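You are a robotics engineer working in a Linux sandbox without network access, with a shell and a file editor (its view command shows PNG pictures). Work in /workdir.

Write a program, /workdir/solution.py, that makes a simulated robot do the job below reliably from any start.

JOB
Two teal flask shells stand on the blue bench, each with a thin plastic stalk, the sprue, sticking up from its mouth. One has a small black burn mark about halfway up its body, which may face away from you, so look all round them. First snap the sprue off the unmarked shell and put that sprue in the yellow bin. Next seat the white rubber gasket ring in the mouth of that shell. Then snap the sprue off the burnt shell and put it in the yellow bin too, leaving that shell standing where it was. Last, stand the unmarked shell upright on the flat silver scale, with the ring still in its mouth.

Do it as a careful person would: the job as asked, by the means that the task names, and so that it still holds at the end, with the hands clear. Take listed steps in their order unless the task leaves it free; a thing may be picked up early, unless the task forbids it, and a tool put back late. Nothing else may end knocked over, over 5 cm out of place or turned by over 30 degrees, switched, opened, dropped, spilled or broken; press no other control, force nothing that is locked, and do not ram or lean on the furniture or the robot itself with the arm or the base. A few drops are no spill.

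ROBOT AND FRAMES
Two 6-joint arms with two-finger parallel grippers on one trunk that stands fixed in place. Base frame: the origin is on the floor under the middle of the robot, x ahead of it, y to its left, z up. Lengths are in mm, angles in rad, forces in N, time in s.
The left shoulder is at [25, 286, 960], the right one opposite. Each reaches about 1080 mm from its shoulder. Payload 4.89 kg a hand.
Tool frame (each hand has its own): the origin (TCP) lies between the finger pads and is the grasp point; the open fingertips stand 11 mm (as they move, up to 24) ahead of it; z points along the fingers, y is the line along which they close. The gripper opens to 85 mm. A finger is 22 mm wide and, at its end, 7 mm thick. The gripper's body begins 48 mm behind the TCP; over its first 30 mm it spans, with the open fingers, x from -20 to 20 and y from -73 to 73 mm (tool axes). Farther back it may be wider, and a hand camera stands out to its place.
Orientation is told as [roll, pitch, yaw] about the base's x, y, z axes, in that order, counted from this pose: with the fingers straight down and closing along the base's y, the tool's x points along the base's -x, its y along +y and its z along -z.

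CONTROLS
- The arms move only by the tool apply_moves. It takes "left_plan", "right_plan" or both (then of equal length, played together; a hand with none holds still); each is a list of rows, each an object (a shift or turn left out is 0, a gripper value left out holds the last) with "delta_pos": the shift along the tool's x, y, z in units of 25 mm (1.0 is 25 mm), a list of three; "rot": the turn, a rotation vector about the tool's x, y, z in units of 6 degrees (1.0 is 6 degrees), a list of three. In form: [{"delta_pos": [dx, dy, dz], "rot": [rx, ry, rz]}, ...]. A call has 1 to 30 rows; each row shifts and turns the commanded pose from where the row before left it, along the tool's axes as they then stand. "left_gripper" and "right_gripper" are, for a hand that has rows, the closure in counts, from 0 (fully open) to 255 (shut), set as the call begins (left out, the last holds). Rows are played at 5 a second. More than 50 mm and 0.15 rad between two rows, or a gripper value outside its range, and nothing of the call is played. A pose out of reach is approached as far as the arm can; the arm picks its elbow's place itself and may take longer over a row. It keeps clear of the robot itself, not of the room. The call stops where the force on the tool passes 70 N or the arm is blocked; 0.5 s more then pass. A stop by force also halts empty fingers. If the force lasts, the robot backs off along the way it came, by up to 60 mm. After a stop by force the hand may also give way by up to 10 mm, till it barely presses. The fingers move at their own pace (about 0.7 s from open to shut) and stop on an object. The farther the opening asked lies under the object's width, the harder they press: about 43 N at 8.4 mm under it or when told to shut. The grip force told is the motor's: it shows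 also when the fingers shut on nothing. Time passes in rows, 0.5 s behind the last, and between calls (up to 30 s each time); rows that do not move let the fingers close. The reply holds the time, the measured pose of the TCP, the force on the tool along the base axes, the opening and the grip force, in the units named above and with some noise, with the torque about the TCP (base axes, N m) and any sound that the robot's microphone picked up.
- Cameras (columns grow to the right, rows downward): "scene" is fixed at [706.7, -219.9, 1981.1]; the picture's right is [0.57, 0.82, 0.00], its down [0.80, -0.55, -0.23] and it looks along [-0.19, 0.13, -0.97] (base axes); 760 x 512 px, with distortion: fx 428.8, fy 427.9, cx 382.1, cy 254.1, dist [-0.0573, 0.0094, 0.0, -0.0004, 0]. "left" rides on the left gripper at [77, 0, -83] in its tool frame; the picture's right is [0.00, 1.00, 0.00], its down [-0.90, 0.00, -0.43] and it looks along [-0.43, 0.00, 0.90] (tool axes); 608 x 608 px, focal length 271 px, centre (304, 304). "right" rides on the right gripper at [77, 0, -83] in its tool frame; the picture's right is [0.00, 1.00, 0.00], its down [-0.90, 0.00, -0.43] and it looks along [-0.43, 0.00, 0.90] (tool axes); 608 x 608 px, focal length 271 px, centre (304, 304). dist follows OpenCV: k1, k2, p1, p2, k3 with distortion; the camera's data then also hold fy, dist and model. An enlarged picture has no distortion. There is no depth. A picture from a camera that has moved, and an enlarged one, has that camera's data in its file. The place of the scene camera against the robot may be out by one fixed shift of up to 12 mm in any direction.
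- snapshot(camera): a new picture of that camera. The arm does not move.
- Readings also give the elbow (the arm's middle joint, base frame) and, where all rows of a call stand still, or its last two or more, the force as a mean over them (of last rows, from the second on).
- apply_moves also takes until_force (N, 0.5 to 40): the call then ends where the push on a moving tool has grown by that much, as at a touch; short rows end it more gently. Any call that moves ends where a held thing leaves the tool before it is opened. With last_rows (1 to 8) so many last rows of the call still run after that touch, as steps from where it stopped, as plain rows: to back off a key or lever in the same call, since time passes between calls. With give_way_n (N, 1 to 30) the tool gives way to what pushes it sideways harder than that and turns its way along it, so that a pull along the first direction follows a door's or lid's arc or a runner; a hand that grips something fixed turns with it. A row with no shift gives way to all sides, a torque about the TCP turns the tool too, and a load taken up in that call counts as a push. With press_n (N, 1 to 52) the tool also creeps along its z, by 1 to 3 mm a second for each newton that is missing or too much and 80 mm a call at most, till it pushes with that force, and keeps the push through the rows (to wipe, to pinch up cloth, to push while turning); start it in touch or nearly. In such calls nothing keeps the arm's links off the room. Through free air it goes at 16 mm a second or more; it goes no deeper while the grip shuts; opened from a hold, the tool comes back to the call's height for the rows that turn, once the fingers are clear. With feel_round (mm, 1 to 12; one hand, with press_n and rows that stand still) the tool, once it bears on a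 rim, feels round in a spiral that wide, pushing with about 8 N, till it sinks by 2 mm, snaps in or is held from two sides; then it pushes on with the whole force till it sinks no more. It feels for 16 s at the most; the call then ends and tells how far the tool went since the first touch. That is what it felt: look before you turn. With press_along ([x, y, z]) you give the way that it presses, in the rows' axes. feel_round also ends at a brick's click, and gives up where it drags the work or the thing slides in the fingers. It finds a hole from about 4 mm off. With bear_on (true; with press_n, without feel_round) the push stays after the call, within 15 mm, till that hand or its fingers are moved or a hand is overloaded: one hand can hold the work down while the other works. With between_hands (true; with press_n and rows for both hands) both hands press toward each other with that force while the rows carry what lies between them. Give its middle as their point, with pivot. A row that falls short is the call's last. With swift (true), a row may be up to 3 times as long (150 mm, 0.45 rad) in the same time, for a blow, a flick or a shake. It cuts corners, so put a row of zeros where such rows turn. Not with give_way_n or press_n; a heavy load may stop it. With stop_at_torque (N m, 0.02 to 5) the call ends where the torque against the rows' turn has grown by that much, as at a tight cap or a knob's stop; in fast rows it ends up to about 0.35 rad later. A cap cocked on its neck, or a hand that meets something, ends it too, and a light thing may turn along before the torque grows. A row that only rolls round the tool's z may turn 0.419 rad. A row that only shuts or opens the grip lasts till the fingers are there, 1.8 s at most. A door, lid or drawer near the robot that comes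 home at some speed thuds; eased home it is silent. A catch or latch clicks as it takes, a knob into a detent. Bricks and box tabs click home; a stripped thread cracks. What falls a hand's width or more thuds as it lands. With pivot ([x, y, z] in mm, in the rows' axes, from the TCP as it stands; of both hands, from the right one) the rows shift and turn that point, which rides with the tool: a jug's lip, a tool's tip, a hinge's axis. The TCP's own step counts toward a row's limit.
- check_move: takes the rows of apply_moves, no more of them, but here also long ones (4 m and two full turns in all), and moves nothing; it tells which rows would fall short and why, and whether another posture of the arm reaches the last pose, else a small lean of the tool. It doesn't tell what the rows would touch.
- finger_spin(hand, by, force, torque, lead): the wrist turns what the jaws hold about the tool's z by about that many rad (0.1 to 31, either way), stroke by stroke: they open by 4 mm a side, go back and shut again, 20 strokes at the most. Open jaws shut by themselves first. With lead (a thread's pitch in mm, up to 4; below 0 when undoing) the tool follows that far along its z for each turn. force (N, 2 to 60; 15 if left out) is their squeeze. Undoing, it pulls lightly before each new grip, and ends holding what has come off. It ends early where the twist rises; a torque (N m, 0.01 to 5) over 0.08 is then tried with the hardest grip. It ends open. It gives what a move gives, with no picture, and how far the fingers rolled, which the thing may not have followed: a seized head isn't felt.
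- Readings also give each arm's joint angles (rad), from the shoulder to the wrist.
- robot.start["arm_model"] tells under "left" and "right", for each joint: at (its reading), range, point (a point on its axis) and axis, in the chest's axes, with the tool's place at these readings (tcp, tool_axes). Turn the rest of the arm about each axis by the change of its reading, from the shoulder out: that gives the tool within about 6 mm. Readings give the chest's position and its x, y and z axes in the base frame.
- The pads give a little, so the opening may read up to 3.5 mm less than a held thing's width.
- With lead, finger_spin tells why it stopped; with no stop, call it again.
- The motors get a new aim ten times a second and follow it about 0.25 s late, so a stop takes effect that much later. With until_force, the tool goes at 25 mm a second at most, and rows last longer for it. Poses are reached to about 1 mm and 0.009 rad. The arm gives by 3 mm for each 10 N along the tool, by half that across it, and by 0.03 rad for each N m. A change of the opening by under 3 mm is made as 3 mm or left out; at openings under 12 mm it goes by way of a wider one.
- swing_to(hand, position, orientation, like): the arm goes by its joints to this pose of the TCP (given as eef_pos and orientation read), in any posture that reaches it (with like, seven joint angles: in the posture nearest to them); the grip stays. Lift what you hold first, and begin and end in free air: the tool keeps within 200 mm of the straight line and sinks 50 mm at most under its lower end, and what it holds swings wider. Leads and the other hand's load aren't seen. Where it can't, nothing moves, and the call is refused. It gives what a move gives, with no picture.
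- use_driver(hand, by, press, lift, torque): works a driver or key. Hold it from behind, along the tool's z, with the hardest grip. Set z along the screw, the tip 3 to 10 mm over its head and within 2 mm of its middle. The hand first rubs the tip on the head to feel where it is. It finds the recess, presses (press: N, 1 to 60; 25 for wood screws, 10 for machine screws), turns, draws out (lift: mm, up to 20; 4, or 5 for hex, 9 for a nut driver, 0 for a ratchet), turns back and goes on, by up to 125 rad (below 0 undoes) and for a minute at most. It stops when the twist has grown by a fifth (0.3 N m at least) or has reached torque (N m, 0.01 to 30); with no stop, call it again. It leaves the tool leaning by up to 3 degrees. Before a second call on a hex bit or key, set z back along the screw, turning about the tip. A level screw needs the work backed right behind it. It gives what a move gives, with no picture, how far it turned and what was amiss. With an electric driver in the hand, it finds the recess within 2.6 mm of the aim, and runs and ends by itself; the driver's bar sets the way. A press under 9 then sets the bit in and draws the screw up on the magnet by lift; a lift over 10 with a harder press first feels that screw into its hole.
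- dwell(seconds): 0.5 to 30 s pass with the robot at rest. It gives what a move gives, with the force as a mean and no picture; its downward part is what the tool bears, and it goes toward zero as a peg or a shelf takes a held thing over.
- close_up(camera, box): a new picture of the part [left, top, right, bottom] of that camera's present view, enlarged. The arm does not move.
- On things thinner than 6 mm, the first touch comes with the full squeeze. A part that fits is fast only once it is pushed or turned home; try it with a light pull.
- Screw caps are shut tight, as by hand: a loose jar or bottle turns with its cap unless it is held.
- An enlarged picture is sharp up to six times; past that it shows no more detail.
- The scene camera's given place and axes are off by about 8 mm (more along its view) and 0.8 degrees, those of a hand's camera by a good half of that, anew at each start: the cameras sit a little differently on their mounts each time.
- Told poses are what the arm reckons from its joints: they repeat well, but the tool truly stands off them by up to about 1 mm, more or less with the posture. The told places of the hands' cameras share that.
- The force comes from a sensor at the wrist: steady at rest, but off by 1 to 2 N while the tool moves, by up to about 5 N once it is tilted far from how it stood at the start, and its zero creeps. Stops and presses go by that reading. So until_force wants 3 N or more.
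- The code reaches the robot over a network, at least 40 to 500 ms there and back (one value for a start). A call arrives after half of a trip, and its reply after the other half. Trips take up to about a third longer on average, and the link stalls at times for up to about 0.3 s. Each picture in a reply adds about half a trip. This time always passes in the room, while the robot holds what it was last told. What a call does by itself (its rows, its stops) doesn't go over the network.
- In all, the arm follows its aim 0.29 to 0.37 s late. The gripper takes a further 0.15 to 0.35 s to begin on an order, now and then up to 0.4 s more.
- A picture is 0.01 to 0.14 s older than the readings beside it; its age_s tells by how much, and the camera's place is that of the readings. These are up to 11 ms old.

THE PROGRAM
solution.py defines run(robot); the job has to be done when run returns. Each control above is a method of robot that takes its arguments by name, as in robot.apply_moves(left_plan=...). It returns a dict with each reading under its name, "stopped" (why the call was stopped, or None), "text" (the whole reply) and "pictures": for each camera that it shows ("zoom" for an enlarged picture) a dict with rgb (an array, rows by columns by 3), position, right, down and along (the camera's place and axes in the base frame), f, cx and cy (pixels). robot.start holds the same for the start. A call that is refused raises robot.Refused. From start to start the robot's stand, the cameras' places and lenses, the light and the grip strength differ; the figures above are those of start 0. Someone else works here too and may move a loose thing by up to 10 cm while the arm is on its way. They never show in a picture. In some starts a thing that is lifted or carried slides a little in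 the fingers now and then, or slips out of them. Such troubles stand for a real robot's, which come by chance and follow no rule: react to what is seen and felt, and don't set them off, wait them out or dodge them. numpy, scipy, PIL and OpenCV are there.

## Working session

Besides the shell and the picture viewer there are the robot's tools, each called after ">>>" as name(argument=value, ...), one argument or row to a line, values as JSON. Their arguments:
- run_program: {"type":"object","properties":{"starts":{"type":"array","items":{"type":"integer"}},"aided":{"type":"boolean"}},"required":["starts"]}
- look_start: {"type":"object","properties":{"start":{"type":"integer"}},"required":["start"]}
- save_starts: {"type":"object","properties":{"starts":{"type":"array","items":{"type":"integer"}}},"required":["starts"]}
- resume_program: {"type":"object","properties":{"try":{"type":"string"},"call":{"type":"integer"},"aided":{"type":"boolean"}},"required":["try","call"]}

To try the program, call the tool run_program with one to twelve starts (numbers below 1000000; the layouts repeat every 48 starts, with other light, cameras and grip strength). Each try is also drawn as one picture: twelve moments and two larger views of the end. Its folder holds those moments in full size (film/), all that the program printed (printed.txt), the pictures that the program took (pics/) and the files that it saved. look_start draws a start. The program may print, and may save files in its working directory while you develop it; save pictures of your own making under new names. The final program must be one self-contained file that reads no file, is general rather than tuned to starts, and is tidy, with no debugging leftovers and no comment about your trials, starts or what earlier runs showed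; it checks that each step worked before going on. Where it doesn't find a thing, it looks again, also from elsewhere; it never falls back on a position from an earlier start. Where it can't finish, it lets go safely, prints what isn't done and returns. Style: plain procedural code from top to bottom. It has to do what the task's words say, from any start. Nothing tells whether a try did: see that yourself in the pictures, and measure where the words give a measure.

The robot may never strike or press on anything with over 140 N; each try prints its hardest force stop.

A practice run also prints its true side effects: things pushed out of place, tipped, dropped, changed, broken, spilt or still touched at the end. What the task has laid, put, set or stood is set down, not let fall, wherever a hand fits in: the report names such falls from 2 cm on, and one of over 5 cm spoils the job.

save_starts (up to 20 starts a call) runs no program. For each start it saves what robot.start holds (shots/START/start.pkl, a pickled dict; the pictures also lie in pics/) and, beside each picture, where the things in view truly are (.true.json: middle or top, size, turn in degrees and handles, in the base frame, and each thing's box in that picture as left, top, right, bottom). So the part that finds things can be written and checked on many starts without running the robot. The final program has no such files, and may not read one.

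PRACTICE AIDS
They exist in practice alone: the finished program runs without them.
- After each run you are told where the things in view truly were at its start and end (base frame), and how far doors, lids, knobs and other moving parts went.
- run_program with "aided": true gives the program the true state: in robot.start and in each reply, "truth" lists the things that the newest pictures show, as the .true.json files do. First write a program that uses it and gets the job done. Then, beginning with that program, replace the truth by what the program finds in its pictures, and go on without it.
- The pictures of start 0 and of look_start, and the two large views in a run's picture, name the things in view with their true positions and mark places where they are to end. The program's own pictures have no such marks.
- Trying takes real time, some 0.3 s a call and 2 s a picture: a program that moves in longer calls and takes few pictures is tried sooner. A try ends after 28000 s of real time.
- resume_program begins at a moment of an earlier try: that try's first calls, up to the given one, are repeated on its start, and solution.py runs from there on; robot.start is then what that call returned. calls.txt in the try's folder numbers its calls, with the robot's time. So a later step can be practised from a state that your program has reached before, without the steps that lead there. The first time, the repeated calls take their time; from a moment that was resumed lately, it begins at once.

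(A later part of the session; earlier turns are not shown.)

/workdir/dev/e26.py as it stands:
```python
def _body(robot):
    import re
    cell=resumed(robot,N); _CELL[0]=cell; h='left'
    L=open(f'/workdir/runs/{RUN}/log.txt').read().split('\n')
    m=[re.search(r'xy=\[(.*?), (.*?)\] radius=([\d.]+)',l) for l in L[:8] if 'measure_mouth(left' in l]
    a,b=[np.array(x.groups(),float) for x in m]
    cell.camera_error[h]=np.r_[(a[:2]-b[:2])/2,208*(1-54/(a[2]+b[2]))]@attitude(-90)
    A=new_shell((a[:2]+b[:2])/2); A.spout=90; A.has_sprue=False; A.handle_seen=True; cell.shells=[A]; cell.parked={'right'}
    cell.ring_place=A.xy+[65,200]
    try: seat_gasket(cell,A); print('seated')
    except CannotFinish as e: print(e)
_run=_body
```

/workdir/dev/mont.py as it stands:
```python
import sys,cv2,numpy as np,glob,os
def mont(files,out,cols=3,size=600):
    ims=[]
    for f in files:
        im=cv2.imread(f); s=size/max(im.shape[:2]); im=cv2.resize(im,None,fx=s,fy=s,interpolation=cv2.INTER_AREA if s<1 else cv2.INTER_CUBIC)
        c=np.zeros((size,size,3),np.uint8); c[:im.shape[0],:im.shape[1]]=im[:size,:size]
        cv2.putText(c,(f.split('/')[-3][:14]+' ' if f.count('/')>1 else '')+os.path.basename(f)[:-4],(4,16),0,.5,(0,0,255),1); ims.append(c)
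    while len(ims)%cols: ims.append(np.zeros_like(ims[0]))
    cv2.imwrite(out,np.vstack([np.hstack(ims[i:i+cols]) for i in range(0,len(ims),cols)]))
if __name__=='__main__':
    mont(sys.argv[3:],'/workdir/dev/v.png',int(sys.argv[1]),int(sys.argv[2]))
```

```bash
cd /workdir; cat src/c_look.py src/d_find.py; cat dev/trace.py; cat dev/lg.sh; ls runs | tail -30; ls
```

```text
# ---------------------------------------------------------------- cameras

def camera_axes(picture):
    return np.transpose([picture["right"], picture["down"], picture["along"]])


def project(picture, points):
    """Column and row of each point in the picture."""
    local = (points - np.asarray(picture["position"])) @ camera_axes(picture)
    flat = local[..., :2] / np.maximum(local[..., 2:], 1.0)
    k1, k2 = picture.get("dist", (0.0, 0.0))[:2]
    square = np.minimum((flat ** 2).sum(axis=-1, keepdims=True), 2.0)
    focal = picture["f"], picture.get("fy", picture["f"])
    return flat * (1 + k1 * square + k2 * square ** 2) * focal + (picture["cx"], picture["cy"])


def sample(picture, image, points):
    """The values of an image, laid over the picture, at these points; nan outside it."""
    columns, rows = np.moveaxis(project(picture, points), -1, 0)
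    return ndimage.map_coordinates(np.float32(image), [rows, columns], order=1, cval=np.nan)


def hand_camera(cell, hand, pose):
    """What the hand's camera data would be with the tool at this pose."""
    right, down, along = (pose[1] @ CAMERA_AXES).T
    return {**cell.robot.start["pictures"][hand], "position": pose[0] + pose[1] @ CAMERA_IN_TOOL,
            "right": right, "down": down, "along": along}


def take_picture(cell, hand, points=None):
    """A picture from the hand, enlarged to span the points if they are given."""
    pose = tool_pose(cell, hand)
    if points is None:
        picture = cell.robot.snapshot(camera=hand)["pictures"][hand]
    else:
        camera = hand_camera(cell, hand, pose)
        pixels = np.clip(project(camera, points).reshape(-1, 2), 0, camera["rgb"].shape[1::-1])
        box = [int(value) for value in np.r_[pixels.min(axis=0), pixels.max(axis=0)]]
        picture = cell.robot.close_up(camera=hand, box=box)["pictures"]["zoom"]
    return {**picture, "position": picture["position"] - pose[1] @ cell.camera_error[hand]}


def view_pose(cell, hand, eye, target, yaws=range(0, 360, 15), leans=(0, 15, 30, 45)):
    """A pose with the camera at the eye and the target clear of the fingers, or None."""
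    outward, options = angle_of(eye - cell.shoulder[hand]), []
    for yaw, lean in itertools.product(yaws, leans):
        rotation = attitude(yaw, lean, outward)
        sight = (target - eye) @ rotation @ CAMERA_AXES
        across, down = abs(sight[0]) / max(sight[2], 1.0), sight[1] / max(sight[2], 1.0)
        between_fingers = hand not in cell.release and across < 0.16 and -0.05 <= down < 0.36
        if between_fingers or (across < 0.7 and -0.65 < down < -0.05):
            spin = np.linalg.norm(turn_between(cell.commanded[hand][1], rotation))
            pose = eye - rotation @ CAMERA_IN_TOOL, rotation
            options.append((pose, 0.3 * lean + 2 * spin + 15 * across))
    return best_pose(cell, hand, options, 0.0, FULL_OPEN, enough=45.0)


def aim(cell, hand, eyes, target, **limits):
    """Bring the hand's camera to the first of the eyes that it can reach; tells whether it did."""
    park(cell, other_hand(hand))
    for eye in eyes:
        pose = view_pose(cell, hand, eye, target, **limits)
        if pose is not None:
            travel(cell, hand, pose, opening=None if hand in cell.release else FULL_OPEN)
            return True
    return False


def circle(centre, radius, count=36):
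    """Points of a level circle; a run of radii gives one circle for each."""
    rim = np.array([heading(angle) for angle in np.arange(count) * 360 / count])
    return centre + np.multiply.outer(radius, rim)


# ---------------------------------------------------------------- finding things in pictures

def tinted(picture, low_hue, high_hue, least_saturation):
    hue, saturation, value = np.float32(cv2.split(cv2.cvtColor(picture["rgb"], cv2.COLOR_RGB2HSV)))
    return (2 * hue > low_hue) & (2 * hue < high_hue) & (saturation > least_saturation) & (value > 60)


def teal(picture):
    return tinted(picture, 140, 198, 20)


def shell_coloured(picture):
    """Teal, or washed out: with green and blue near the most that this picture holds."""
    cool = picture["rgb"][..., 1:]
    return teal(picture) | np.all(cool > 0.9 * np.percentile(cool, 99, axis=(0, 1)), axis=2)


def whiteness(picture):
    return picture["rgb"].min(axis=2) / 255


def paleness(picture):
    """Near 1 where there is no colour, and less on teal or blue."""
    red, green, _ = np.float32(cv2.split(picture["rgb"]))
    return (red + 1) / (green + 10)


def brightness(picture):
    return picture["rgb"][..., 1] / 255


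def level_grid(area, height, pixel):
    """Points that cover an area, given as middle and half sizes, at this height."""
    middle, half = area
    x, y = np.meshgrid(*[np.arange(-h, h + pixel / 2, pixel) for h in half], indexing="ij")
    return above(middle, height) + np.dstack([x, y, 0 * x])


def around(xy, reach):
    return xy, (reach, reach)


def peaks(score, grid, spacing, least):
    """Index pairs of the score's peaks that reach the least value, best first."""
    score, found = score.copy(), []
    while score.max() >= least and len(found) < 5:
        index = np.unravel_index(score.argmax(), score.shape)
        found.append(index)
        score[np.linalg.norm(grid - grid[index], axis=2) < spacing] = -np.inf
    return found


def matches(picture, image, area, height, pixel, shape, size, least, yaws=(0,)):
    """Places where a shape stands out in the image laid flat at this height, best first.

    shape(u, v) gives the zone that should be high, then those that should be low, within size
    of its middle.
    """
    grid = level_grid(area, height, pixel)
    plan = sample(picture, image, grid)
    offsets = level_grid(around((0, 0), pixel * np.ceil(size / pixel)), 0, pixel)
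    scores = []
    for yaw in yaws:
        zones = shape(offsets @ heading(yaw), offsets @ heading(yaw + 90))
        high, *low = [cv2.filter2D(np.nan_to_num(plan, nan=min(i, 1)), -1, np.float32(zone / zone.sum()))
                      for i, zone in enumerate(zones)]
        scores.append(high - np.max(low, axis=0))
    score, best_yaw = np.max(scores, axis=0), np.argmax(scores, axis=0)
    return [SimpleNamespace(xy=grid[index][:2], yaw=yaws[best_yaw[index]], score=score[index])
            for index in peaks(score, grid, size, least)]


def band(distance, low, high):
    return (distance >= low) & (distance < high)


def edge_circle(picture, image, centre, low, high):
    """The circle along which the image rises most steeply outward: xy, radius and misfits."""
    radii = np.arange(low, high, 0.1)
    rays = np.nan_to_num(sample(picture, image, circle(centre, radii, 90)))
    steepest = ndimage.gaussian_filter1d(rays, 4, axis=0, order=1).argmax(axis=0)
    edge = circle(centre, radii, 90)[steepest, np.arange(90), :2]
    fit = least_squares(lambda guess: np.linalg.norm(edge - guess[:2], axis=1) - guess[2],
                        [*centre[:2], np.median(radii[steepest])], loss="cauchy", f_scale=0.3)
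    return fit.x[:2], fit.x[2], fit.fun


def spot_shells(pictures, area):
    """Places where a standing shell would fill teal parts of all the pictures, best first."""
    grid = level_grid(area, 0, 12.0)
    levels = (30, 66), (120, 66), (210, 66), (290, 56), (345, 32)
    body = np.vstack([circle(height * UP, radius, 8) for height, radius in levels])
    votes = np.dstack([sample(picture, teal(picture), grid[:, :, None] + body) for picture in pictures])
    score = np.nansum(votes, axis=2) / (np.isfinite(votes).sum(axis=2) + 20)
    score = ndimage.gaussian_filter(score, 1.0)
    return [SimpleNamespace(xy=grid[index][:2], score=score[index])
            for index in peaks(score, grid, 2 * BODY_R, 0.35)]


def spot_mouths(picture, area, base=0.0):
    """Dark bores inside a light collar, at the height of a shell that stands on this base."""
    def shape(u, v):
        return band(np.hypot(u, v), BORE_R + 1, BORE_R + 6), band(np.hypot(u, v), 10, BORE_R - 3)

    found = matches(picture, np.sqrt(brightness(picture)), area, base + SEAT_H, 1.0, shape, 35, 0.12)
    return [mouth for mouth in found if np.nanmean(
        sample(picture, shell_coloured(picture), circle(above(mouth.xy, base + 320), np.array([45, 52])))) > 0.7]


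def spout_heading(picture, xy, base):
    """Where the spout points: away from the handle and along the sprue's crossbar; None if unclear."""
    image = picture["rgb"][..., 1:].min(axis=2) / 255 + 0.2 * shell_coloured(picture)
    across = np.roll(circle(0.0, 1.0, 720), 180, axis=0)

    def light_spoke(height, radii, width):
        rays = circle(above(xy, base + height), radii, 720)
        inner, left, right = [np.mean([sample(picture, image, rays + offset * across) for offset in offsets], axis=0)
                              for offsets in (np.linspace(-0.35, 0.35, 4) * width,
                                              (width / 2 + 4, width / 2 + 7), (-width / 2 - 4, -width / 2 - 7))]
        contrast = np.clip((inner - np.maximum(left, right)) / 0.3, -1, 1)
        return np.nansum(contrast, axis=0) / (np.isfinite(contrast).sum(axis=0) + 1)

    handle = np.roll(light_spoke(HANDLE_H, np.arange(BODY_R + 6, HANDLE_R - 3, 4), HANDLE_WIDTH), 360)
    crossbar = light_spoke(SEAT_H, np.arange(12.0, 22.0, 3), 4.0)
    best = ndimage.gaussian_filter1d(handle + (crossbar + np.roll(crossbar, 360)) / 2, 4, mode="wrap").argmax()
    return (best / 2 + 180) % 360 - 180 if handle[best] > 0.25 else None


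def across_bore(mouth):
    """The middle of anything light that lies across the dark bore, or None."""
    points = circle(mouth.seat, np.arange(2.0, 21.0), 120)
    light = sample(mouth.zoom, brightness(mouth.zoom), points) > mouth.dark
    return points[light].mean(axis=0) if light.mean() > 0.05 else None


def gasket_fit(mouth):
    """The share of the seat that white rubber covers, and that rubber's outer circle."""
    top, pale = mouth.seat + RING_H * UP, paleness(mouth.zoom)
    collar = np.nanpercentile(sample(mouth.zoom, pale, circle(top, np.array([34.5, 36.0]), 90)), 25)
    cover = np.mean(sample(mouth.zoom, pale, circle(top, 28.0, 90)) > collar + 0.15)
    xy, radius, misfit = edge_circle(mouth.zoom, -pale, top, 26, 37)
    return SimpleNamespace(cover=cover, xy=xy, radius=radius, misfit=np.percentile(np.abs(misfit), 80))


def burn_area(picture, shell):
    """Area (mm2) of the largest dark blot, with even skin all round it, that faces the camera."""
    facing = angle_of(picture["position"] - above(shell.xy, 0))
    bearings = facing + np.degrees(np.arange(-80, 81) / BODY_R)
    skin = above(shell.xy, 0) + np.arange(105, 270)[:, None, None] * UP
    skin = skin + BODY_R * np.array([heading(bearing) for bearing in bearings])
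    plain = np.nan_to_num(sample(picture, picture["rgb"][..., 1:].mean(axis=2), skin))
    labels, count = ndimage.label(plain < 0.5 * ndimage.grey_closing(plain, size=25))
    areas = [0]
    for label in range(1, count + 1):
        blot = labels == label
        distance = ndimage.distance_transform_edt(~blot)
        dim, usual = np.percentile(plain[band(distance, 4, 9)], (10, 50))
        margin = min(distance[[0, -1]].min(), distance[:, [0, -1]].min())
        if blot.sum() < 600 and margin > 8 and dim > 0.75 * usual and plain[blot].mean() < 0.5 * usual:
            areas.append(blot.sum())
    return max(areas)


def spot_rings(picture, area):
    def shape(u, v):
        radius = np.hypot(u, v)
        return (band(radius, RING_IN_R, RING_OUT_R), band(radius, 8, RING_IN_R - 2),
                band(radius, RING_OUT_R + 3, RING_OUT_R + 10))

    return matches(picture, whiteness(picture), area, RING_H - 2, 1.5, shape, 42, 0.2)


def ring_on_fingers(picture, pose):
    """Whether white rubber shows both before and behind the fingertips, as of a ring that hangs level."""
    rubber = (paleness(picture) > 0.83) & (whiteness(picture) > 0.37)
    for side in (1, -1):
        strip = np.array([[(side * x, y, 19.0) for y in range(-8, 9, 2)] for x in range(22, 33)])
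        if sample(picture, rubber, pose[0] + strip @ pose[1].T).mean(axis=1).max() < 0.7:
            return False
    return True


def spot_sprues(picture, area):
    """Teal T shapes that lie flat; yaw leads from the crossbar along the stalk."""
    def shape(u, v):
        stalk, crossbar = band(u, -30, 32), band(u, -38, -34) & (np.abs(v) < 22)
        return (stalk & (np.abs(v) < 2)) | crossbar, stalk & band(v, 7, 12), stalk & band(v, -12, -7)

    return matches(picture, shell_coloured(picture), area, 3, 1.5, shape, 45, 0.6, np.arange(0, 360, 6))


def spot_bins(picture, area):
    """Yellow outlines of the size of the bin's rim."""
    grid = level_grid(area, BIN_H, 1.5)
    yellow = ndimage.binary_opening(sample(picture, tinted(picture, 33, 72, 45), grid) > 0.5)
    labels, _ = ndimage.label(ndimage.binary_dilation(yellow, iterations=3))
    found = []
    for label in np.flatnonzero(np.bincount(labels[yellow], minlength=1) > 2500):
        xy, size, yaw = cv2.minAreaRect(np.float32(grid[yellow & (labels == label)][:, :2]))
        misfit = np.abs(np.sort(size)[::-1] - BIN_SIZE).max()
        if misfit < 70:
            found.append(SimpleNamespace(xy=np.array(xy), yaw=yaw + 90 * (size[0] < size[1]), misfit=misfit))
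    return sorted(found, key=lambda tub: tub.misfit)


def bin_floor(tub):
    return level_grid(((0, 0), np.array(BIN_SIZE) / 2 - 14), 8, 1.0) @ turn(UP, tub.yaw).T + [*tub.xy, 0]


def litter(picture, tub):
    """Each mm2 of thin things on the bin's floor, as an offset from its middle; wide patches do not count."""
    floor = np.uint8(np.nan_to_num(sample(picture, picture["rgb"][..., 2], bin_floor(tub))))
    labels, _ = ndimage.label(cv2.absdiff(floor, cv2.medianBlur(floor, 17)) > 20, np.ones((3, 3)))
    return bin_floor(tub)[(labels > 0) & (np.bincount(labels.ravel())[labels] > 60)][:, :2] - tub.xy


def new_litter(before, after):
    """Area (mm2) of the litter that lies where there was none."""
    return np.sum(KDTree(before).query(after)[0] > 4)


def display_marks(picture, plate):
    """Area (mm2) of dark print near either end of a plate, where a scale has its display."""
    areas = []
    for end in (plate.yaw, plate.yaw + 180):
        patch = level_grid(((0.39 * SCALE_SIZE[0], 0), (12, 36)), SCALE_H, 0.5) @ turn(UP, end).T
        plain = np.nan_to_num(sample(picture, brightness(picture), patch + [*plate.xy, 0]))
        areas.append((plain < 0.72 * ndimage.grey_closing(plain, size=24)).sum() / 4)
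    return max(areas)


def spot_plates(picture, area):
    """Light grey plates of the scale's size."""
    pixel = area[1][1] / 160

    def shape(u, v):
        distance = np.maximum(np.abs(u) - SCALE_SIZE[0] / 2, np.abs(v) - SCALE_SIZE[1] / 2)
        sides = u > SCALE_SIZE[0] / 2, u < -SCALE_SIZE[0] / 2, v > SCALE_SIZE[1] / 2, v < -SCALE_SIZE[1] / 2
        return [band(distance, -4 * pixel, 0)] + [band(distance, 0, 4 * pixel) & side for side in sides]

    red, _, blue = np.float32(cv2.split(picture["rgb"]))
    grey = np.clip(1.5 - 6 * np.abs(blue - red) / (blue + red + 20), 0, 1)
    image = 0.15 * grey + np.sqrt(whiteness(picture))
    return matches(picture, image, area, SCALE_H, pixel, shape, 160, 0.08, np.arange(0, 180, 3))


def spot_scales(picture, area):
    return [plate for plate in spot_plates(picture, area) if display_marks(picture, plate) > 120]


# ================= development trace (not part of the final program)
import functools, time as _time
_LOG=[]; _CELL=[None]
def _fmt(v):
    if isinstance(v,SimpleNamespace): return '{'+' '.join(f'{k}={_fmt(x)}' for k,x in vars(v).items() if k not in('zoom','picture','seat') and not isinstance(x,dict))+'}' if not hasattr(v,'robot') else ''
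    if isinstance(v,np.ndarray): return str(np.round(v,1).tolist()) if v.size<5 else 'M'
    if isinstance(v,(float,np.floating)): return f'{v:.2f}'
    if isinstance(v,(tuple,list)): return '('+','.join(_fmt(x) for x in v[:4])+')'
    if isinstance(v,dict): return 'pic'
    if callable(v): return ''
    return str(v)
def _log(s): _LOG.append(f"{_CELL[0].reading['t'] if _CELL[0] else 0:6.1f} c{_N[0]} {s}")
_N=[0]; _COUNT={}
def _wrap(name):
    f=globals()[name]
    def g(*a,**k):
        _COUNT[name]=_COUNT.get(name,0)+1
        try: r=f(*a,**k)
        except Exception as e: _log(f'{name} RAISED {e!r}'); raise
        extra=''
        if name=='touch_down': extra=' at '+_fmt(tool_pose(a[0],a[1])[0])
        _log(f"{name}({' '.join(filter(None,map(_fmt,a)))[:90]}) -> {_fmt(r)}{extra}"); return r
    globals()[name]=g
for _n in 'take_collar find measure_mouth spout_heading stays_put calibrate look_round burn_area take_handle take_stalk break_off snap_sprue bin_pose lay_in_bin recover_sprue trim pick_up_ring ring_on_fingers lay_ring press_ring gasket_fit is_seated plan_carry carry_shell touch_down new_litter across_bore take_ring put_ring_down drag_ring spot_bins spot_scales spot_rings spot_sprues find_bin'.split(): _wrap(_n)
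class _Robot:
    def __init__(s,r): s.r=r; s.start=r.start; s.Refused=r.Refused; s.seen={}
    def __getattr__(s,n):
        def call(**k):
            _N[0]+=1; r=getattr(s.r,n)(**k)
            odd=[l for l in r['text'].split('\n') if l.startswith(('stopped','heard','the ')) or 'short' in l]
            if odd or r.get('stopped'):
                _log(f"!! {[o[:60] if 'changed' in o else o for o in odd]}")
                if (r.get('stopped') and 'changed' not in r['stopped']) or 'thud' in r['text']: print('c',_N[0],odd)
            for t in r.get('truth',[]):
                if 'centre' in t and t['name']!='sprue':
                    c=np.array(t['centre'],float)
                    if np.linalg.norm(c-s.seen.get(t['name'],c))>2: _log(f"   truth {t['name']} {t['centre']} {t.get('yaw')} {t.get('tilt')}")
                    s.seen[t['name']]=c
            return r
        return call
_new_cell=new_cell
def new_cell(robot):
    _CELL[0]=_new_cell(robot); return _CELL[0]
_run=run
def run(robot):
    try: _run(_Robot(robot))
    finally:
        open('log.txt','w').write('\n'.join(_LOG)+'\n')
        usual=dict(snap_sprue=2,recover_sprue=0,pick_up_ring=1,take_ring=1,put_ring_down=0,drag_ring=0,press_ring=1,carry_shell=1,look_round=2,find_bin=4,find=16)
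        print('t',_CELL[0].reading['t'],{k:_COUNT.get(k,0) for k in usual if _COUNT.get(k,0)!=usual[k]})
#!/bin/bash
# lg.sh run from_pattern lines
sed -n "/$2/,\$p" /workdir/runs/$1/log.txt | grep -v -E "burn_area|spout_h|spot_bins|spot_scales" | sed -E 's/ base=[0-9.]+ spout=[-0-9.]+ handle_seen=True has_sprue=\w+//; s/ \[[-0-9., ]*\] (0.00|18.00|0)\)/)/; s/stopped in row ([0-9]+).*changed.*/touch \1/' | cut -c1-${4:-150} | head -${3:-50}
051_start43
051_start44
051_start45
051_start46
051_start47
051_start48
052_start43
052_start46
052_start49
052_start50
052_start51
052_start52
052_start53
052_start54
053_start20
053_start21
053_start23
053_start25
054_start55
054_start56
054_start57
054_start58
054_start59
054_start60
054_start61
054_start62
054_start63
054_start64
054_start65
054_start66
__pycache__
build.sh
dev
pics
runs
shots
solution.py
src
start0
```

```bash
cd /workdir; dev/lg.sh 054_start63 "pick_up_ring" 100 170; ls runs/054_start63 runs/054_start63/film; ls runs/054_start63/pics | tail -12
```

```text
 183.0 c98 pick_up_ring(left) -> None
 183.0 c99 ring_on_fingers(pic ([650.8, 350.0, 777.7],M)) -> True
 188.8 c102 find(left shell 555.00 [586.3, 149.6] 347.00) -> {xy=[585.9, 149.2] yaw=0 score=0.63}
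 188.8 c103 measure_mouth(left) -> {xy=[586.4, 149.7] radius=27.05 dark=0.27}
 194.6 c107 ring_on_fingers(pic ([586.1, 149.5, 1127.1],M)) -> True
 214.9 c113 lay_ring(left {xy=[586.4, 149.7]}) -> None
 217.9 c116 find(left shell 555.00 [586.4, 149.7] 347.00) -> {xy=[587.0, 146.3] yaw=0 score=0.56}
 217.9 c117 measure_mouth(left) -> {xy=[586.7, 147.0] radius=23.34 dark=0.27}
 217.9 c117 gasket_fit({xy=[586.7, 147.0] radius=23.34 dark=0.27}) -> {cover=0.78 xy=[587.1, 147.2] radius=28.55 misfit=0.90}
 217.9 c117 across_bore({xy=[586.7, 147.0] radius=23.34 dark=0.27}) -> None
 217.9 c117 gasket_fit({xy=[586.7, 147.0] radius=23.34 dark=0.27}) -> {cover=0.78 xy=[587.1, 147.2] radius=28.55 misfit=0.90}
 217.9 c117 is_seated({xy=[586.7, 147.0] radius=23.34 dark=0.27}) -> False
 254.7 c137 press_ring(left {xy=[586.4, 149.7]}) -> None
 258.4 c140 find(left shell 555.00 [586.4, 149.7] 347.00) -> {xy=[583.0, 149.3] yaw=0 score=0.53}
 258.4 c141 measure_mouth(left) -> {xy=[586.9, 147.6] radius=23.58 dark=0.27}
 258.4 c141 gasket_fit({xy=[586.9, 147.6] radius=23.58 dark=0.27}) -> {cover=0.30 xy=[587.1, 147.3] radius=28.08 misfit=1.06}
 258.4 c141 is_seated({xy=[586.9, 147.6] radius=23.58 dark=0.27}) -> False
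 258.4 c141 gasket_fit({xy=[586.9, 147.6] radius=23.58 dark=0.27}) -> {cover=0.30 xy=[587.1, 147.3] radius=28.08 misfit=1.06}
 258.4 c141 across_bore({xy=[586.9, 147.6] radius=23.58 dark=0.27}) -> None
 258.4 c141 gasket_fit({xy=[586.9, 147.6] radius=23.58 dark=0.27}) -> {cover=0.30 xy=[587.1, 147.3] radius=28.08 misfit=1.06}
 258.4 c141 is_seated({xy=[586.9, 147.6] radius=23.58 dark=0.27}) -> False
 268.3 c147 take_ring(left ([586.4, 149.7, 1090.0],M) 44.00) -> None
 283.0 c152 touch_down(left ([647.2, 347.2, 743.0],M) 5) -> False at [646.3, 347.6, 743.0]
 286.7 c155 !! ['touch 4
 289.5 c156 put_ring_down(left) -> None
 295.6 c159 find(left shell 555.00 [586.4, 149.7] 347.00) -> {xy=[586.0, 150.3] yaw=0 score=0.53}
 295.6 c160 measure_mouth(left) -> {xy=[587.2, 149.5] radius=26.98 dark=0.27}
 295.6 c160 gasket_fit({xy=[587.2, 149.5] radius=26.98 dark=0.27}) -> {cover=0.41 xy=[589.8, 145.5] radius=31.24 misfit=2.26}
 295.6 c160 across_bore({xy=[587.2, 149.5] radius=26.98 dark=0.27}) -> [583.8, 152.4, 1067.0]
 295.6 c160 gasket_fit({xy=[587.2, 149.5] radius=26.98 dark=0.27}) -> {cover=0.41 xy=[589.8, 145.5] radius=31.24 misfit=2.26}
 295.6 c160 is_seated({xy=[587.2, 149.5] radius=26.98 dark=0.27}) -> False
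 309.0 c168 take_ring(left ([586.4, 149.7, 1090.0],M) 44.00) -> None
 320.5 c173 !! ['touch 13
 326.1 c175 touch_down(left ([647.2, 347.2, 743.0],M) 5) -> True at [647.5, 347.7, 747.7]
 330.0 c178 !! ['touch 5
 333.2 c179 put_ring_down(left) -> None
 339.1 c182 find(left shell 555.00 [586.4, 149.7] 347.00) -> {xy=[588.0, 149.3] yaw=0 score=0.64}
 339.1 c183 measure_mouth(left) -> {xy=[588.3, 149.6] radius=27.00 dark=0.27}
 339.1 c183 gasket_fit({xy=[588.3, 149.6] radius=27.00 dark=0.27}) -> {cover=0.00 xy=[588.1, 147.9] radius=28.28 misfit=1.69}
 339.1 c183 across_bore({xy=[588.3, 149.6] radius=27.00 dark=0.27}) -> None
 341.4 c185 spot_rings(pic ([647.2, 347.2],(335.25,335.25))) -> ({xy=[657.0, 357.0] yaw=0 score=0.65})
 341.4 c185 find(left ring 555.00 [647.2, 347.2]) -> {xy=[657.0, 357.0] yaw=0 score=0.65}
 344.3 c187 spot_rings(pic ([657.0, 357.0],(55,55))) -> ({xy=[659.0, 356.0] yaw=0 score=0.66})
 353.9 c193 !! ['touch 5
 360.5 c196 take_ring(left ([660.1, 356.0, 743.0],M) 39.00) -> None
 360.5 c196 pick_up_ring(left) -> None
 360.5 c197 ring_on_fingers(pic ([659.8, 355.8, 777.7],M)) -> True
 366.6 c200 find(left shell 555.00 [588.3, 149.6] 347.00) -> {xy=[586.9, 149.2] yaw=0 score=0.62}
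 366.6 c201 measure_mouth(left) -> {xy=[588.2, 149.5] radius=27.02 dark=0.26}
 372.9 c205 ring_on_fingers(pic ([587.9, 149.7, 1127.1],M)) -> True
 393.2 c211 lay_ring(left {xy=[588.2, 149.5]}) -> None
 396.9 c214 find(left shell 555.00 [588.2, 149.5] 347.00) -> {xy=[587.8, 149.1] yaw=0 score=0.56}
 396.9 c215 measure_mouth(left) -> {xy=[588.2, 149.7] radius=24.43 dark=0.27}
 396.9 c215 gasket_fit({xy=[588.2, 149.7] radius=24.43 dark=0.27}) -> {cover=1.00 xy=[588.0, 149.5] radius=30.26 misfit=0.59}
 396.9 c215 across_bore({xy=[588.2, 149.7] radius=24.43 dark=0.27}) -> None
 396.9 c215 gasket_fit({xy=[588.2, 149.7] radius=24.43 dark=0.27}) -> {cover=1.00 xy=[588.0, 149.5] radius=30.26 misfit=0.59}
 396.9 c215 is_seated({xy=[588.2, 149.7] radius=24.43 dark=0.27}) -> True
 437.0 c238 press_ring(left {xy=[588.2, 149.7]}) -> None
 440.7 c241 find(left shell 555.00 [588.2, 149.7] 347.00) -> {xy=[588.8, 150.3] yaw=0 score=0.70}
 440.7 c242 measure_mouth(left) -> {xy=[588.3, 149.6] radius=25.62 dark=0.27}
 440.7 c242 gasket_fit({xy=[588.3, 149.6] radius=25.62 dark=0.27}) -> {cover=1.00 xy=[588.4, 149.3] radius=30.73 misfit=0.17}
 440.7 c242 is_seated({xy=[588.3, 149.6] radius=25.62 dark=0.27}) -> True
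 443.4 c244 find(left bin 555.00 [580.5, -101.3]) -> {xy=[582.0, -98.3] yaw=90.00 misfit=3.50}
 443.4 c244 find_bin(left) -> None
 458.1 c249 stays_put(left {xy=[584.6, -349.7]}) -> True
 463.4 c251 stays_put(left {xy=[584.6, -349.7]}) -> True
 472.0 c256 take_handle(right ([585.6, -467.7, 978.0],M)) -> True
 472.0 c257 measure_mouth(left) -> {xy=[586.4, -350.6] radius=27.01 dark=0.28}
 477.1 c260 take_stalk(left ([584.4, -342.9, 1143.5],M)) -> True
 479.8 c263 !! ['heard: pop']
 483.4 c264 break_off(left [586.4, -350.6, 1063.0]) -> True
 492.3 c268 snap_sprue(left {xy=[586.4, -350.6]}) -> [-39.6, 0.0, 70.5]
 492.3 c268 bin_pose(left [-39.6, 0.0, 70.5]) -> ([568.0, -82.7, 799.9],M)
 508.0 c275 !! ['touch 13
 513.5 c277 touch_down(left ([568.0, -82.7, 774.9],M) 3) -> True at [568.3, -82.2, 803.7]
 516.8 c279 lay_in_bin(left [-39.6, 0.0, 70.5]) -> None
 519.2 c281 find(left bin 555.00 [582.0, -98.3]) -> {xy=[580.5, -101.3] yaw=90.00 misfit=3.50}
 519.2 c281 find_bin(left) -> None
 519.2 c282 new_litter(M M) -> 847
 519.2 c282 trim({xy=[586.4, -350.6]}) -> None
 531.5 c286 find(right scale 420.00) -> {xy=[837.3, -240.0] yaw=0 score=0.20}
 536.7 c288 find(right shell 555.00 [588.3, 149.6] 347.00) -> {xy=[585.9, 150.2] yaw=0 score=0.74}
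 536.7 c289 measure_mouth(right) -> {xy=[586.9, 149.9] radius=25.56 dark=0.27}
 536.7 c289 gasket_fit({xy=[586.9, 149.9] radius=25.56 dark=0.27}) -> {cover=1.00 xy=[587.0, 149.6] radius=30.66 misfit=0.18}
 536.7 c289 is_seated({xy=[586.9, 149.9] radius=25.56 dark=0.27}) -> True
 536.7 c289 plan_carry(right {xy=[586.9, 149.9]} [837.3, -) -> (([586.9, 149.9, 1073.0],M),(([586.9, 149.9, 1118.0],M),([606.4, 144.9, 1118.0],M),([625.9, 139.9, 1118.0],
 543.0 c292 stays_put(right {xy=[586.9, 149.9]}) -> True
 552.6 c298 take_collar(right ([586.9, 149.9, 1073.0],M)) -> True
 564.3 c303 !! ['stopped in row 11 (right hand): the force on the tool change']
 569.5 c305 touch_down(right ([837.3, -240.0, 1081.0],M) 4) -> True at [836.8, -239.9, 1095.7]
 573.6 c308 carry_shell(right {xy=[836.8, -240.0]} [837.3, ) -> None
 577.2 c311 find(right shell 573.00 [836.8, -240.0] 365.00) -> {xy=[836.3, -231.5] yaw=0 score=0.34}
 577.2 c312 measure_mouth(right) -> {xy=[837.5, -232.1] radius=25.76 dark=0.64}
 577.2 c312 gasket_fit({xy=[837.5, -232.1] radius=25.76 dark=0.64}) -> {cover=1.00 xy=[837.5, -232.0] radius=31.07 misfit=0.41}
 577.2 c312 is_seated({xy=[837.5, -232.1] radius=25.76 dark=0.64}) -> True
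runs/054_start63:
calls.txt
film
film.png
log.txt
pics
printed.txt
solution.py

runs/054_start63/film:
00_0s.png
01_34s.png
02_64s.png
03_86s.png
04_119s.png
05_154s.png
06_190s.png
07_245s.png
08_309s.png
09_384s.png
10_483s.png
11_583s.png
325_right.json
325_right.png
327_right.json
327_right.png
328_zoom.json
328_zoom.png
331_right.json
331_right.png
351_right.json
351_right.png
352_zoom.json
352_zoom.png
```

```bash
cd /workdir; for d in runs/052_* runs/054_*; do echo -n "$d: "; grep gasket_fit $d/log.txt | tail -1 | sed -E 's/.*gasket_fit//' | cut -c1-200; done
```

```text
runs/052_start43: ({xy=[891.0, -235.5] radius=25.46 dark=0.51}) -> {cover=1.00 xy=[891.0, -235.7] radius=30.59 misfit=0.22}
runs/052_start46: ({xy=[887.6, -238.6] radius=25.69 dark=0.46}) -> {cover=1.00 xy=[887.2, -238.7] radius=30.83 misfit=0.37}
runs/052_start49: ({xy=[840.8, -187.2] radius=25.49 dark=0.52}) -> {cover=1.00 xy=[840.8, -187.3] radius=30.57 misfit=0.17}
runs/052_start50: ({xy=[888.9, -186.9] radius=25.50 dark=0.59}) -> {cover=1.00 xy=[888.8, -187.0] radius=30.60 misfit=0.16}
runs/052_start51: ({xy=[890.2, -139.1] radius=25.82 dark=0.55}) -> {cover=1.00 xy=[890.3, -139.5] radius=30.54 misfit=0.32}
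runs/052_start52: ({xy=[890.5, -240.3] radius=25.41 dark=0.50}) -> {cover=1.00 xy=[890.5, -240.3] radius=30.58 misfit=0.15}
runs/052_start53: ({xy=[839.1, -239.0] radius=25.52 dark=0.55}) -> {cover=1.00 xy=[839.0, -239.1] radius=30.69 misfit=0.15}
runs/052_start54: ({xy=[837.6, -192.3] radius=25.08 dark=0.50}) -> {cover=1.00 xy=[837.7, -192.6] radius=30.58 misfit=0.39}
runs/054_start55: ({xy=[891.3, -183.9] radius=25.49 dark=0.56}) -> {cover=1.00 xy=[891.2, -184.0] radius=30.58 misfit=0.14}
runs/054_start56: ({xy=[892.4, -137.5] radius=25.77 dark=0.58}) -> {cover=1.00 xy=[892.3, -137.6] radius=30.71 misfit=0.15}
runs/054_start57: ({xy=[888.9, -240.4] radius=25.36 dark=0.50}) -> {cover=1.00 xy=[889.0, -240.6] radius=30.55 misfit=0.31}
runs/054_start58: ({xy=[836.7, -237.6] radius=25.29 dark=0.54}) -> {cover=1.00 xy=[836.7, -237.9] radius=30.57 misfit=0.38}
runs/054_start59: ({xy=[839.4, -184.1] radius=25.31 dark=0.64}) -> {cover=1.00 xy=[839.2, -184.2] radius=30.57 misfit=0.10}
runs/054_start60: ({xy=[891.6, -189.3] radius=25.85 dark=0.54}) -> {cover=1.00 xy=[891.5, -189.4] radius=30.93 misfit=0.16}
runs/054_start61: ({xy=[890.5, -140.0] radius=25.74 dark=0.52}) -> {cover=1.00 xy=[890.5, -139.9] radius=30.89 misfit=0.20}
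runs/054_start62: ({xy=[892.9, -234.7] radius=25.58 dark=0.50}) -> {cover=1.00 xy=[892.9, -234.9] radius=30.52 misfit=0.27}
runs/054_start63: ({xy=[837.5, -232.1] radius=25.76 dark=0.64}) -> {cover=1.00 xy=[837.5, -232.0] radius=31.07 misfit=0.41}
runs/054_start64: ({xy=[839.8, -190.6] radius=25.97 dark=0.47}) -> {cover=1.00 xy=[839.7, -190.9] radius=30.79 misfit=0.33}
runs/054_start65: ({xy=[888.9, -191.9] radius=25.36 dark=0.52}) -> {cover=1.00 xy=[888.7, -192.0] radius=30.66 misfit=0.26}
runs/054_start66: ({xy=[890.0, -137.2] radius=25.54 dark=0.52}) -> {cover=1.00 xy=[890.0, -137.4] radius=30.58 misfit=0.18}
```

```bash
cd /workdir; files=""; for d in runs/052_* runs/054_*; do f=$(ls $d/pics/*zoom.png | tail -1); files="$files $f"; echo -n "$d: "; grep -E "touch_down" $d/log.txt | tail -1 | cut -c1-200; done; python3 dev/mont.py 5 300 $files
```

```text
runs/052_start43:  408.0 c216 touch_down(right ([888.6, -238.5, 1081.0],M) 4) -> True at [888.9, -238.0, 1091.3]
runs/052_start46:  459.3 c253 touch_down(right ([888.3, -239.1, 1081.0],M) 4) -> True at [888.6, -238.6, 1091.1]
runs/052_start49:  393.1 c208 touch_down(right ([840.3, -191.6, 1081.0],M) 4) -> True at [840.5, -191.2, 1091.8]
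runs/052_start50:  404.7 c220 touch_down(right ([888.6, -189.9, 1081.0],M) 4) -> True at [887.6, -189.5, 1093.6]
runs/052_start51:  394.1 c213 touch_down(right ([888.6, -141.3, 1081.0],M) 4) -> True at [888.0, -141.2, 1091.7]
runs/052_start52:  415.4 c204 touch_down(right ([888.3, -240.4, 1081.0],M) 4) -> True at [887.9, -240.4, 1091.5]
runs/052_start53:  387.4 c204 touch_down(right ([840.3, -239.4, 1081.0],M) 4) -> True at [840.1, -239.3, 1092.1]
runs/052_start54:  406.0 c207 touch_down(right ([838.2, -192.0, 1081.0],M) 4) -> True at [837.5, -191.9, 1091.7]
runs/054_start55:  422.5 c213 touch_down(right ([891.0, -190.5, 1081.0],M) 4) -> True at [890.9, -189.9, 1095.1]
runs/054_start56:  384.7 c206 touch_down(right ([889.9, -138.6, 1081.0],M) 4) -> True at [889.5, -138.5, 1092.1]
runs/054_start57:  412.1 c207 touch_down(right ([888.9, -241.2, 1081.0],M) 4) -> True at [888.8, -241.1, 1091.6]
runs/054_start58:  428.1 c201 touch_down(right ([837.0, -238.3, 1081.0],M) 4) -> True at [836.6, -238.6, 1091.9]
runs/054_start59:  437.4 c210 touch_down(right ([838.5, -188.4, 1081.0],M) 4) -> True at [838.0, -188.5, 1095.9]
runs/054_start60:  464.4 c239 touch_down(right ([890.4, -188.7, 1081.0],M) 4) -> True at [890.6, -188.9, 1091.6]
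runs/054_start61:  401.3 c203 touch_down(right ([888.9, -139.0, 1081.0],M) 4) -> True at [889.3, -139.3, 1091.8]
runs/054_start62:  413.7 c201 touch_down(right ([888.0, -240.9, 1081.0],M) 4) -> True at [887.9, -241.1, 1093.6]
runs/054_start63:  569.5 c305 touch_down(right ([837.3, -240.0, 1081.0],M) 4) -> True at [836.8, -239.9, 1095.7]
runs/054_start64:  392.7 c206 touch_down(right ([839.4, -192.0, 1081.0],M) 4) -> True at [839.4, -191.7, 1092.0]
runs/054_start65:  388.1 c208 touch_down(right ([889.2, -191.7, 1081.0],M) 4) -> True at [888.7, -192.3, 1091.7]
runs/054_start66:  404.3 c209 touch_down(right ([889.5, -140.1, 1081.0],M) 4) -> True at [889.3, -140.2, 1091.8]
```

View /workdir/dev/v.png

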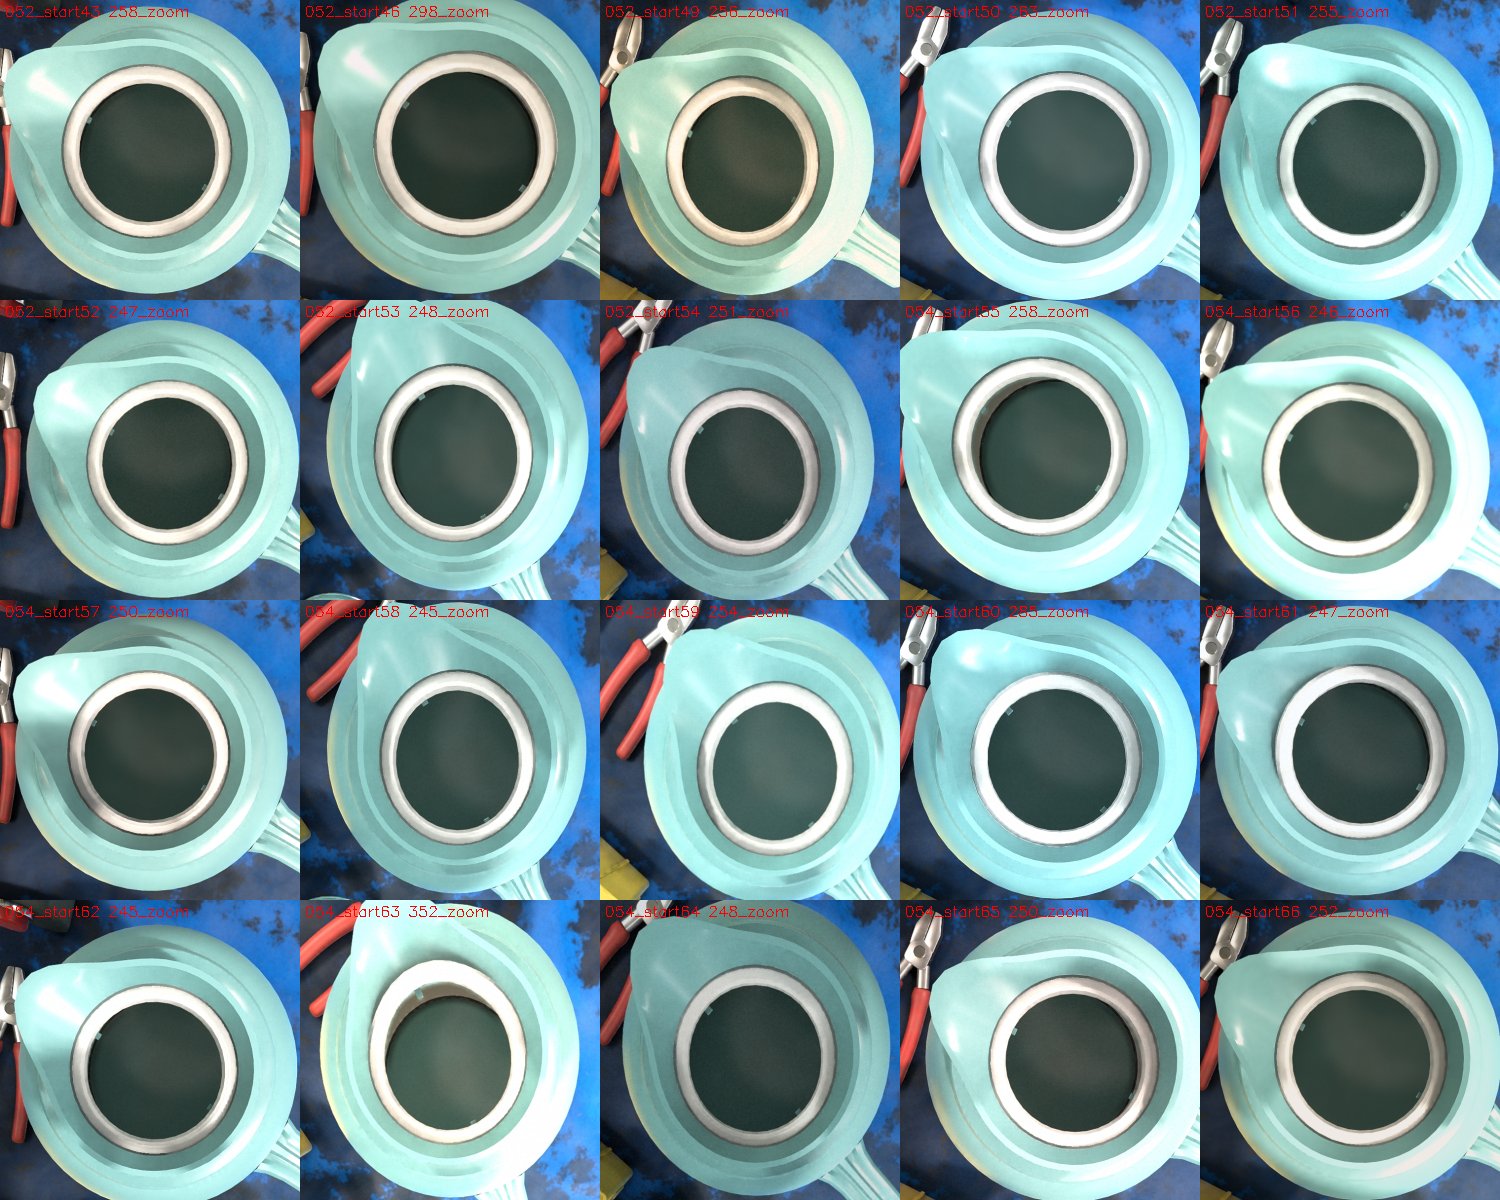

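```bash
cd /workdir; a=""; b=""; for d in runs/054_start63 runs/054_start55 runs/052_start46 runs/054_start65; do a="$a $(ls $d/pics/*zoom.png | tail -2 | head -1)"; b="$b $(ls $d/pics/*zoom.png | tail -1)"; done; python3 dev/mont.py 4 400 $a $b; tail -30 runs/054_start63/calls.txt | cut -c1-220
```

```text
285 531.5 s apply_moves
286 531.5 s snapshot
287 536.7 s apply_moves
288 536.8 s snapshot
289 537.0 s close_up
290 539.9 s apply_moves
291 543.0 s apply_moves
292 543.1 s snapshot
293 546.4 s apply_moves
294 547.7 s apply_moves
295 549.0 s apply_moves
296 550.4 s apply_moves
297 551.7 s apply_moves
298 552.6 s apply_moves
299 559.3 s apply_moves
300 561.8 s apply_moves
301 563.0 s apply_moves
302 564.3 s dwell
303 567.0 s apply_moves
304 568.0 s apply_moves
305 569.5 s dwell
306 571.2 s apply_moves
307 572.1 s apply_moves
308 573.6 s apply_moves
309 574.9 s apply_moves
310 577.2 s apply_moves
311 577.3 s snapshot
312 577.5 s close_up
313 578.5 s apply_moves
314 583.3 s apply_moves
```

View /workdir/dev/v.png

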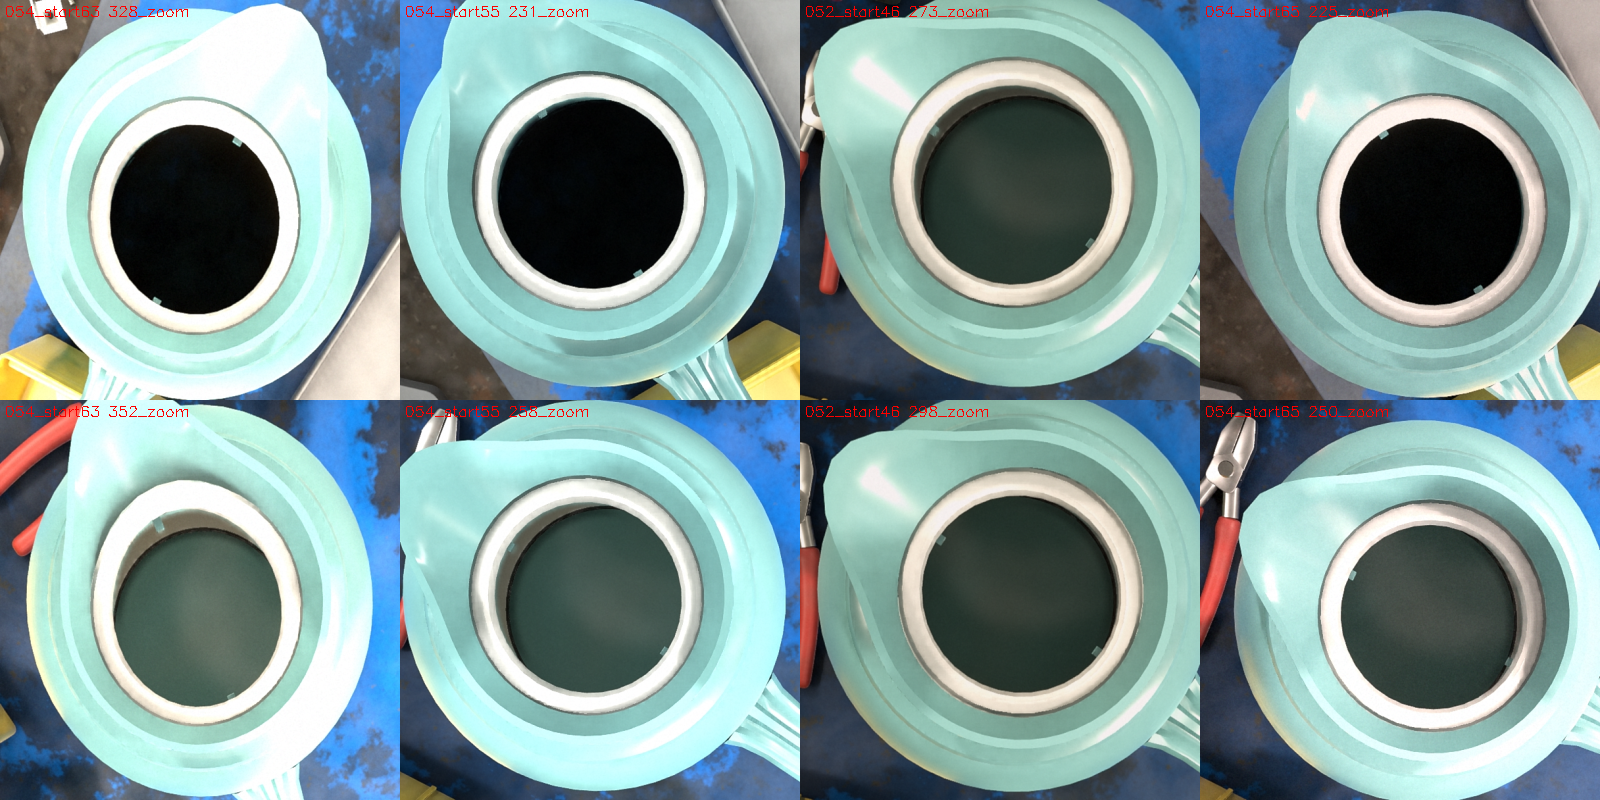

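```bash
cd /workdir; ls dev; cat dev/mk.sh; cat dev/f1.py; grep -l "arm_model" dev/*.py; cat runs/054_start63/printed.txt; head -3 runs/054_start63/calls.txt; sed -n '/plan_carry/p' runs/054_start63/log.txt | cut -c1-600; grep -E "calibrate|spout_heading" runs/054_start63/log.txt | tail -8
```

```text
data.py
dbg.py
e1.py
e10.py
e11.py
e12.py
e13.py
e14.py
e15.py
e16.py
e17.py
e18.py
e19.py
e2.py
e20.py
e21.py
e22.py
e23.py
e24.py
e25.py
e26.py
e3.py
e4.py
e5.py
e6.py
e7.py
e8.py
e9.py
f1.py
kin.py
last.sh
lg.sh
lib0.py
m0.png
m1.png
m2.png
m3.png
mk.sh
mont.py
pick.py
plumb.pkl
rect.py
res13.pkl
res_bin.pkl
res_burn.pkl
res_litter.pkl
res_mouth.pkl
res_ring.pkl
res_ringnear.pkl
res_ringzoom.pkl
res_scale.pkl
seated.txt
side.py
src_ctx4
src_ctx5
t1.py
t10.py
t11.py
t12.py
t13.py
t14.py
t15.py
t16.py
t17.py
t18.py
t2.py
t3.py
t4.py
t5.py
t6.py
t7.py
t8.py
t9.py
trace.py
v.png
v1.py
v10.py
v11.py
v12.py
v2.py
v3.py
v4.py
v5.py
v6.py
v7.py
v8.py
v9.py
mk () 
{ 
    ( cat src/{a_head,b_arm,c_look,d_find,e_job}.py dev/dbg.py dev/trace.py dev/e26.py;
    echo "RUN='$1'; N=$2" ) > solution.py
}

# fault: drop the sprue part of the way to the bin
_play=play; _armed=[True]
def play(cell,hand,poses,opening=None,in_touch=False,**o):
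    if _armed[0] and hand in cell.release and len(poses)>4:
        _armed[0]=False
        frac=[0.15,0.3,0.22,0.26,0.18,0.3][int(abs(cell.robot.start["left_eef_pos"][0])*10)%6]
        del cell.release[hand]
        _play(cell,hand,poses[:max(1,int(len(poses)*frac))]); p=tool_pose(cell,hand)[0]
        _play(cell,hand,[cell.commanded[hand]]*3,opening=20); _play(cell,hand,[cell.commanded[hand]],opening=0)
        r=cell.robot.snapshot(camera='scene')
        print('dropped',frac,p,[t['centre'] for t in r['truth'] if t['name']=='sprue'])
        cell.dropped_at=p[:2]; raise Dropped
    return _play(cell,hand,poses,opening,in_touch,**o)
def seat_gasket(cell,shell): raise CannotFinish('TRIMMED')
dev/dbg.py
dev/kin.py
The job is done.
t 583.3 {'pick_up_ring': 2, 'take_ring': 4, 'put_ring_down': 2, 'press_ring': 2, 'find': 22}
1 3.2 s apply_moves
2 4.2 s apply_moves
3 7.9 s apply_moves
 536.7 c289 plan_carry(right {xy=[586.9, 149.9] base=0.00 spout=89.50 handle_seen=True has_sprue=False} [837.3, -) -> (([586.9, 149.9, 1073.0],M),(([586.9, 149.9, 1118.0],M),([606.4, 144.9, 1118.0],M),([625.9, 139.9, 1118.0],M),([645.3, 134.9, 1118.0],M)),0)
 258.4 c141 spout_heading(pic [586.9, 147.6] 0.00) -> 89.00
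 295.6 c160 spout_heading(pic [587.2, 149.5] 0.00) -> None
 339.1 c183 spout_heading(pic [588.3, 149.6] 0.00) -> 89.50
 366.6 c201 spout_heading(pic [588.2, 149.5] 0.00) -> 89.00
 396.9 c215 spout_heading(pic [588.2, 149.7] 0.00) -> 89.50
 440.7 c242 spout_heading(pic [588.3, 149.6] 0.00) -> 89.50
 536.7 c289 spout_heading(pic [586.9, 149.9] 0.00) -> 88.50
 577.2 c312 spout_heading(pic [837.5, -232.1] 18.00) -> 84.00
```

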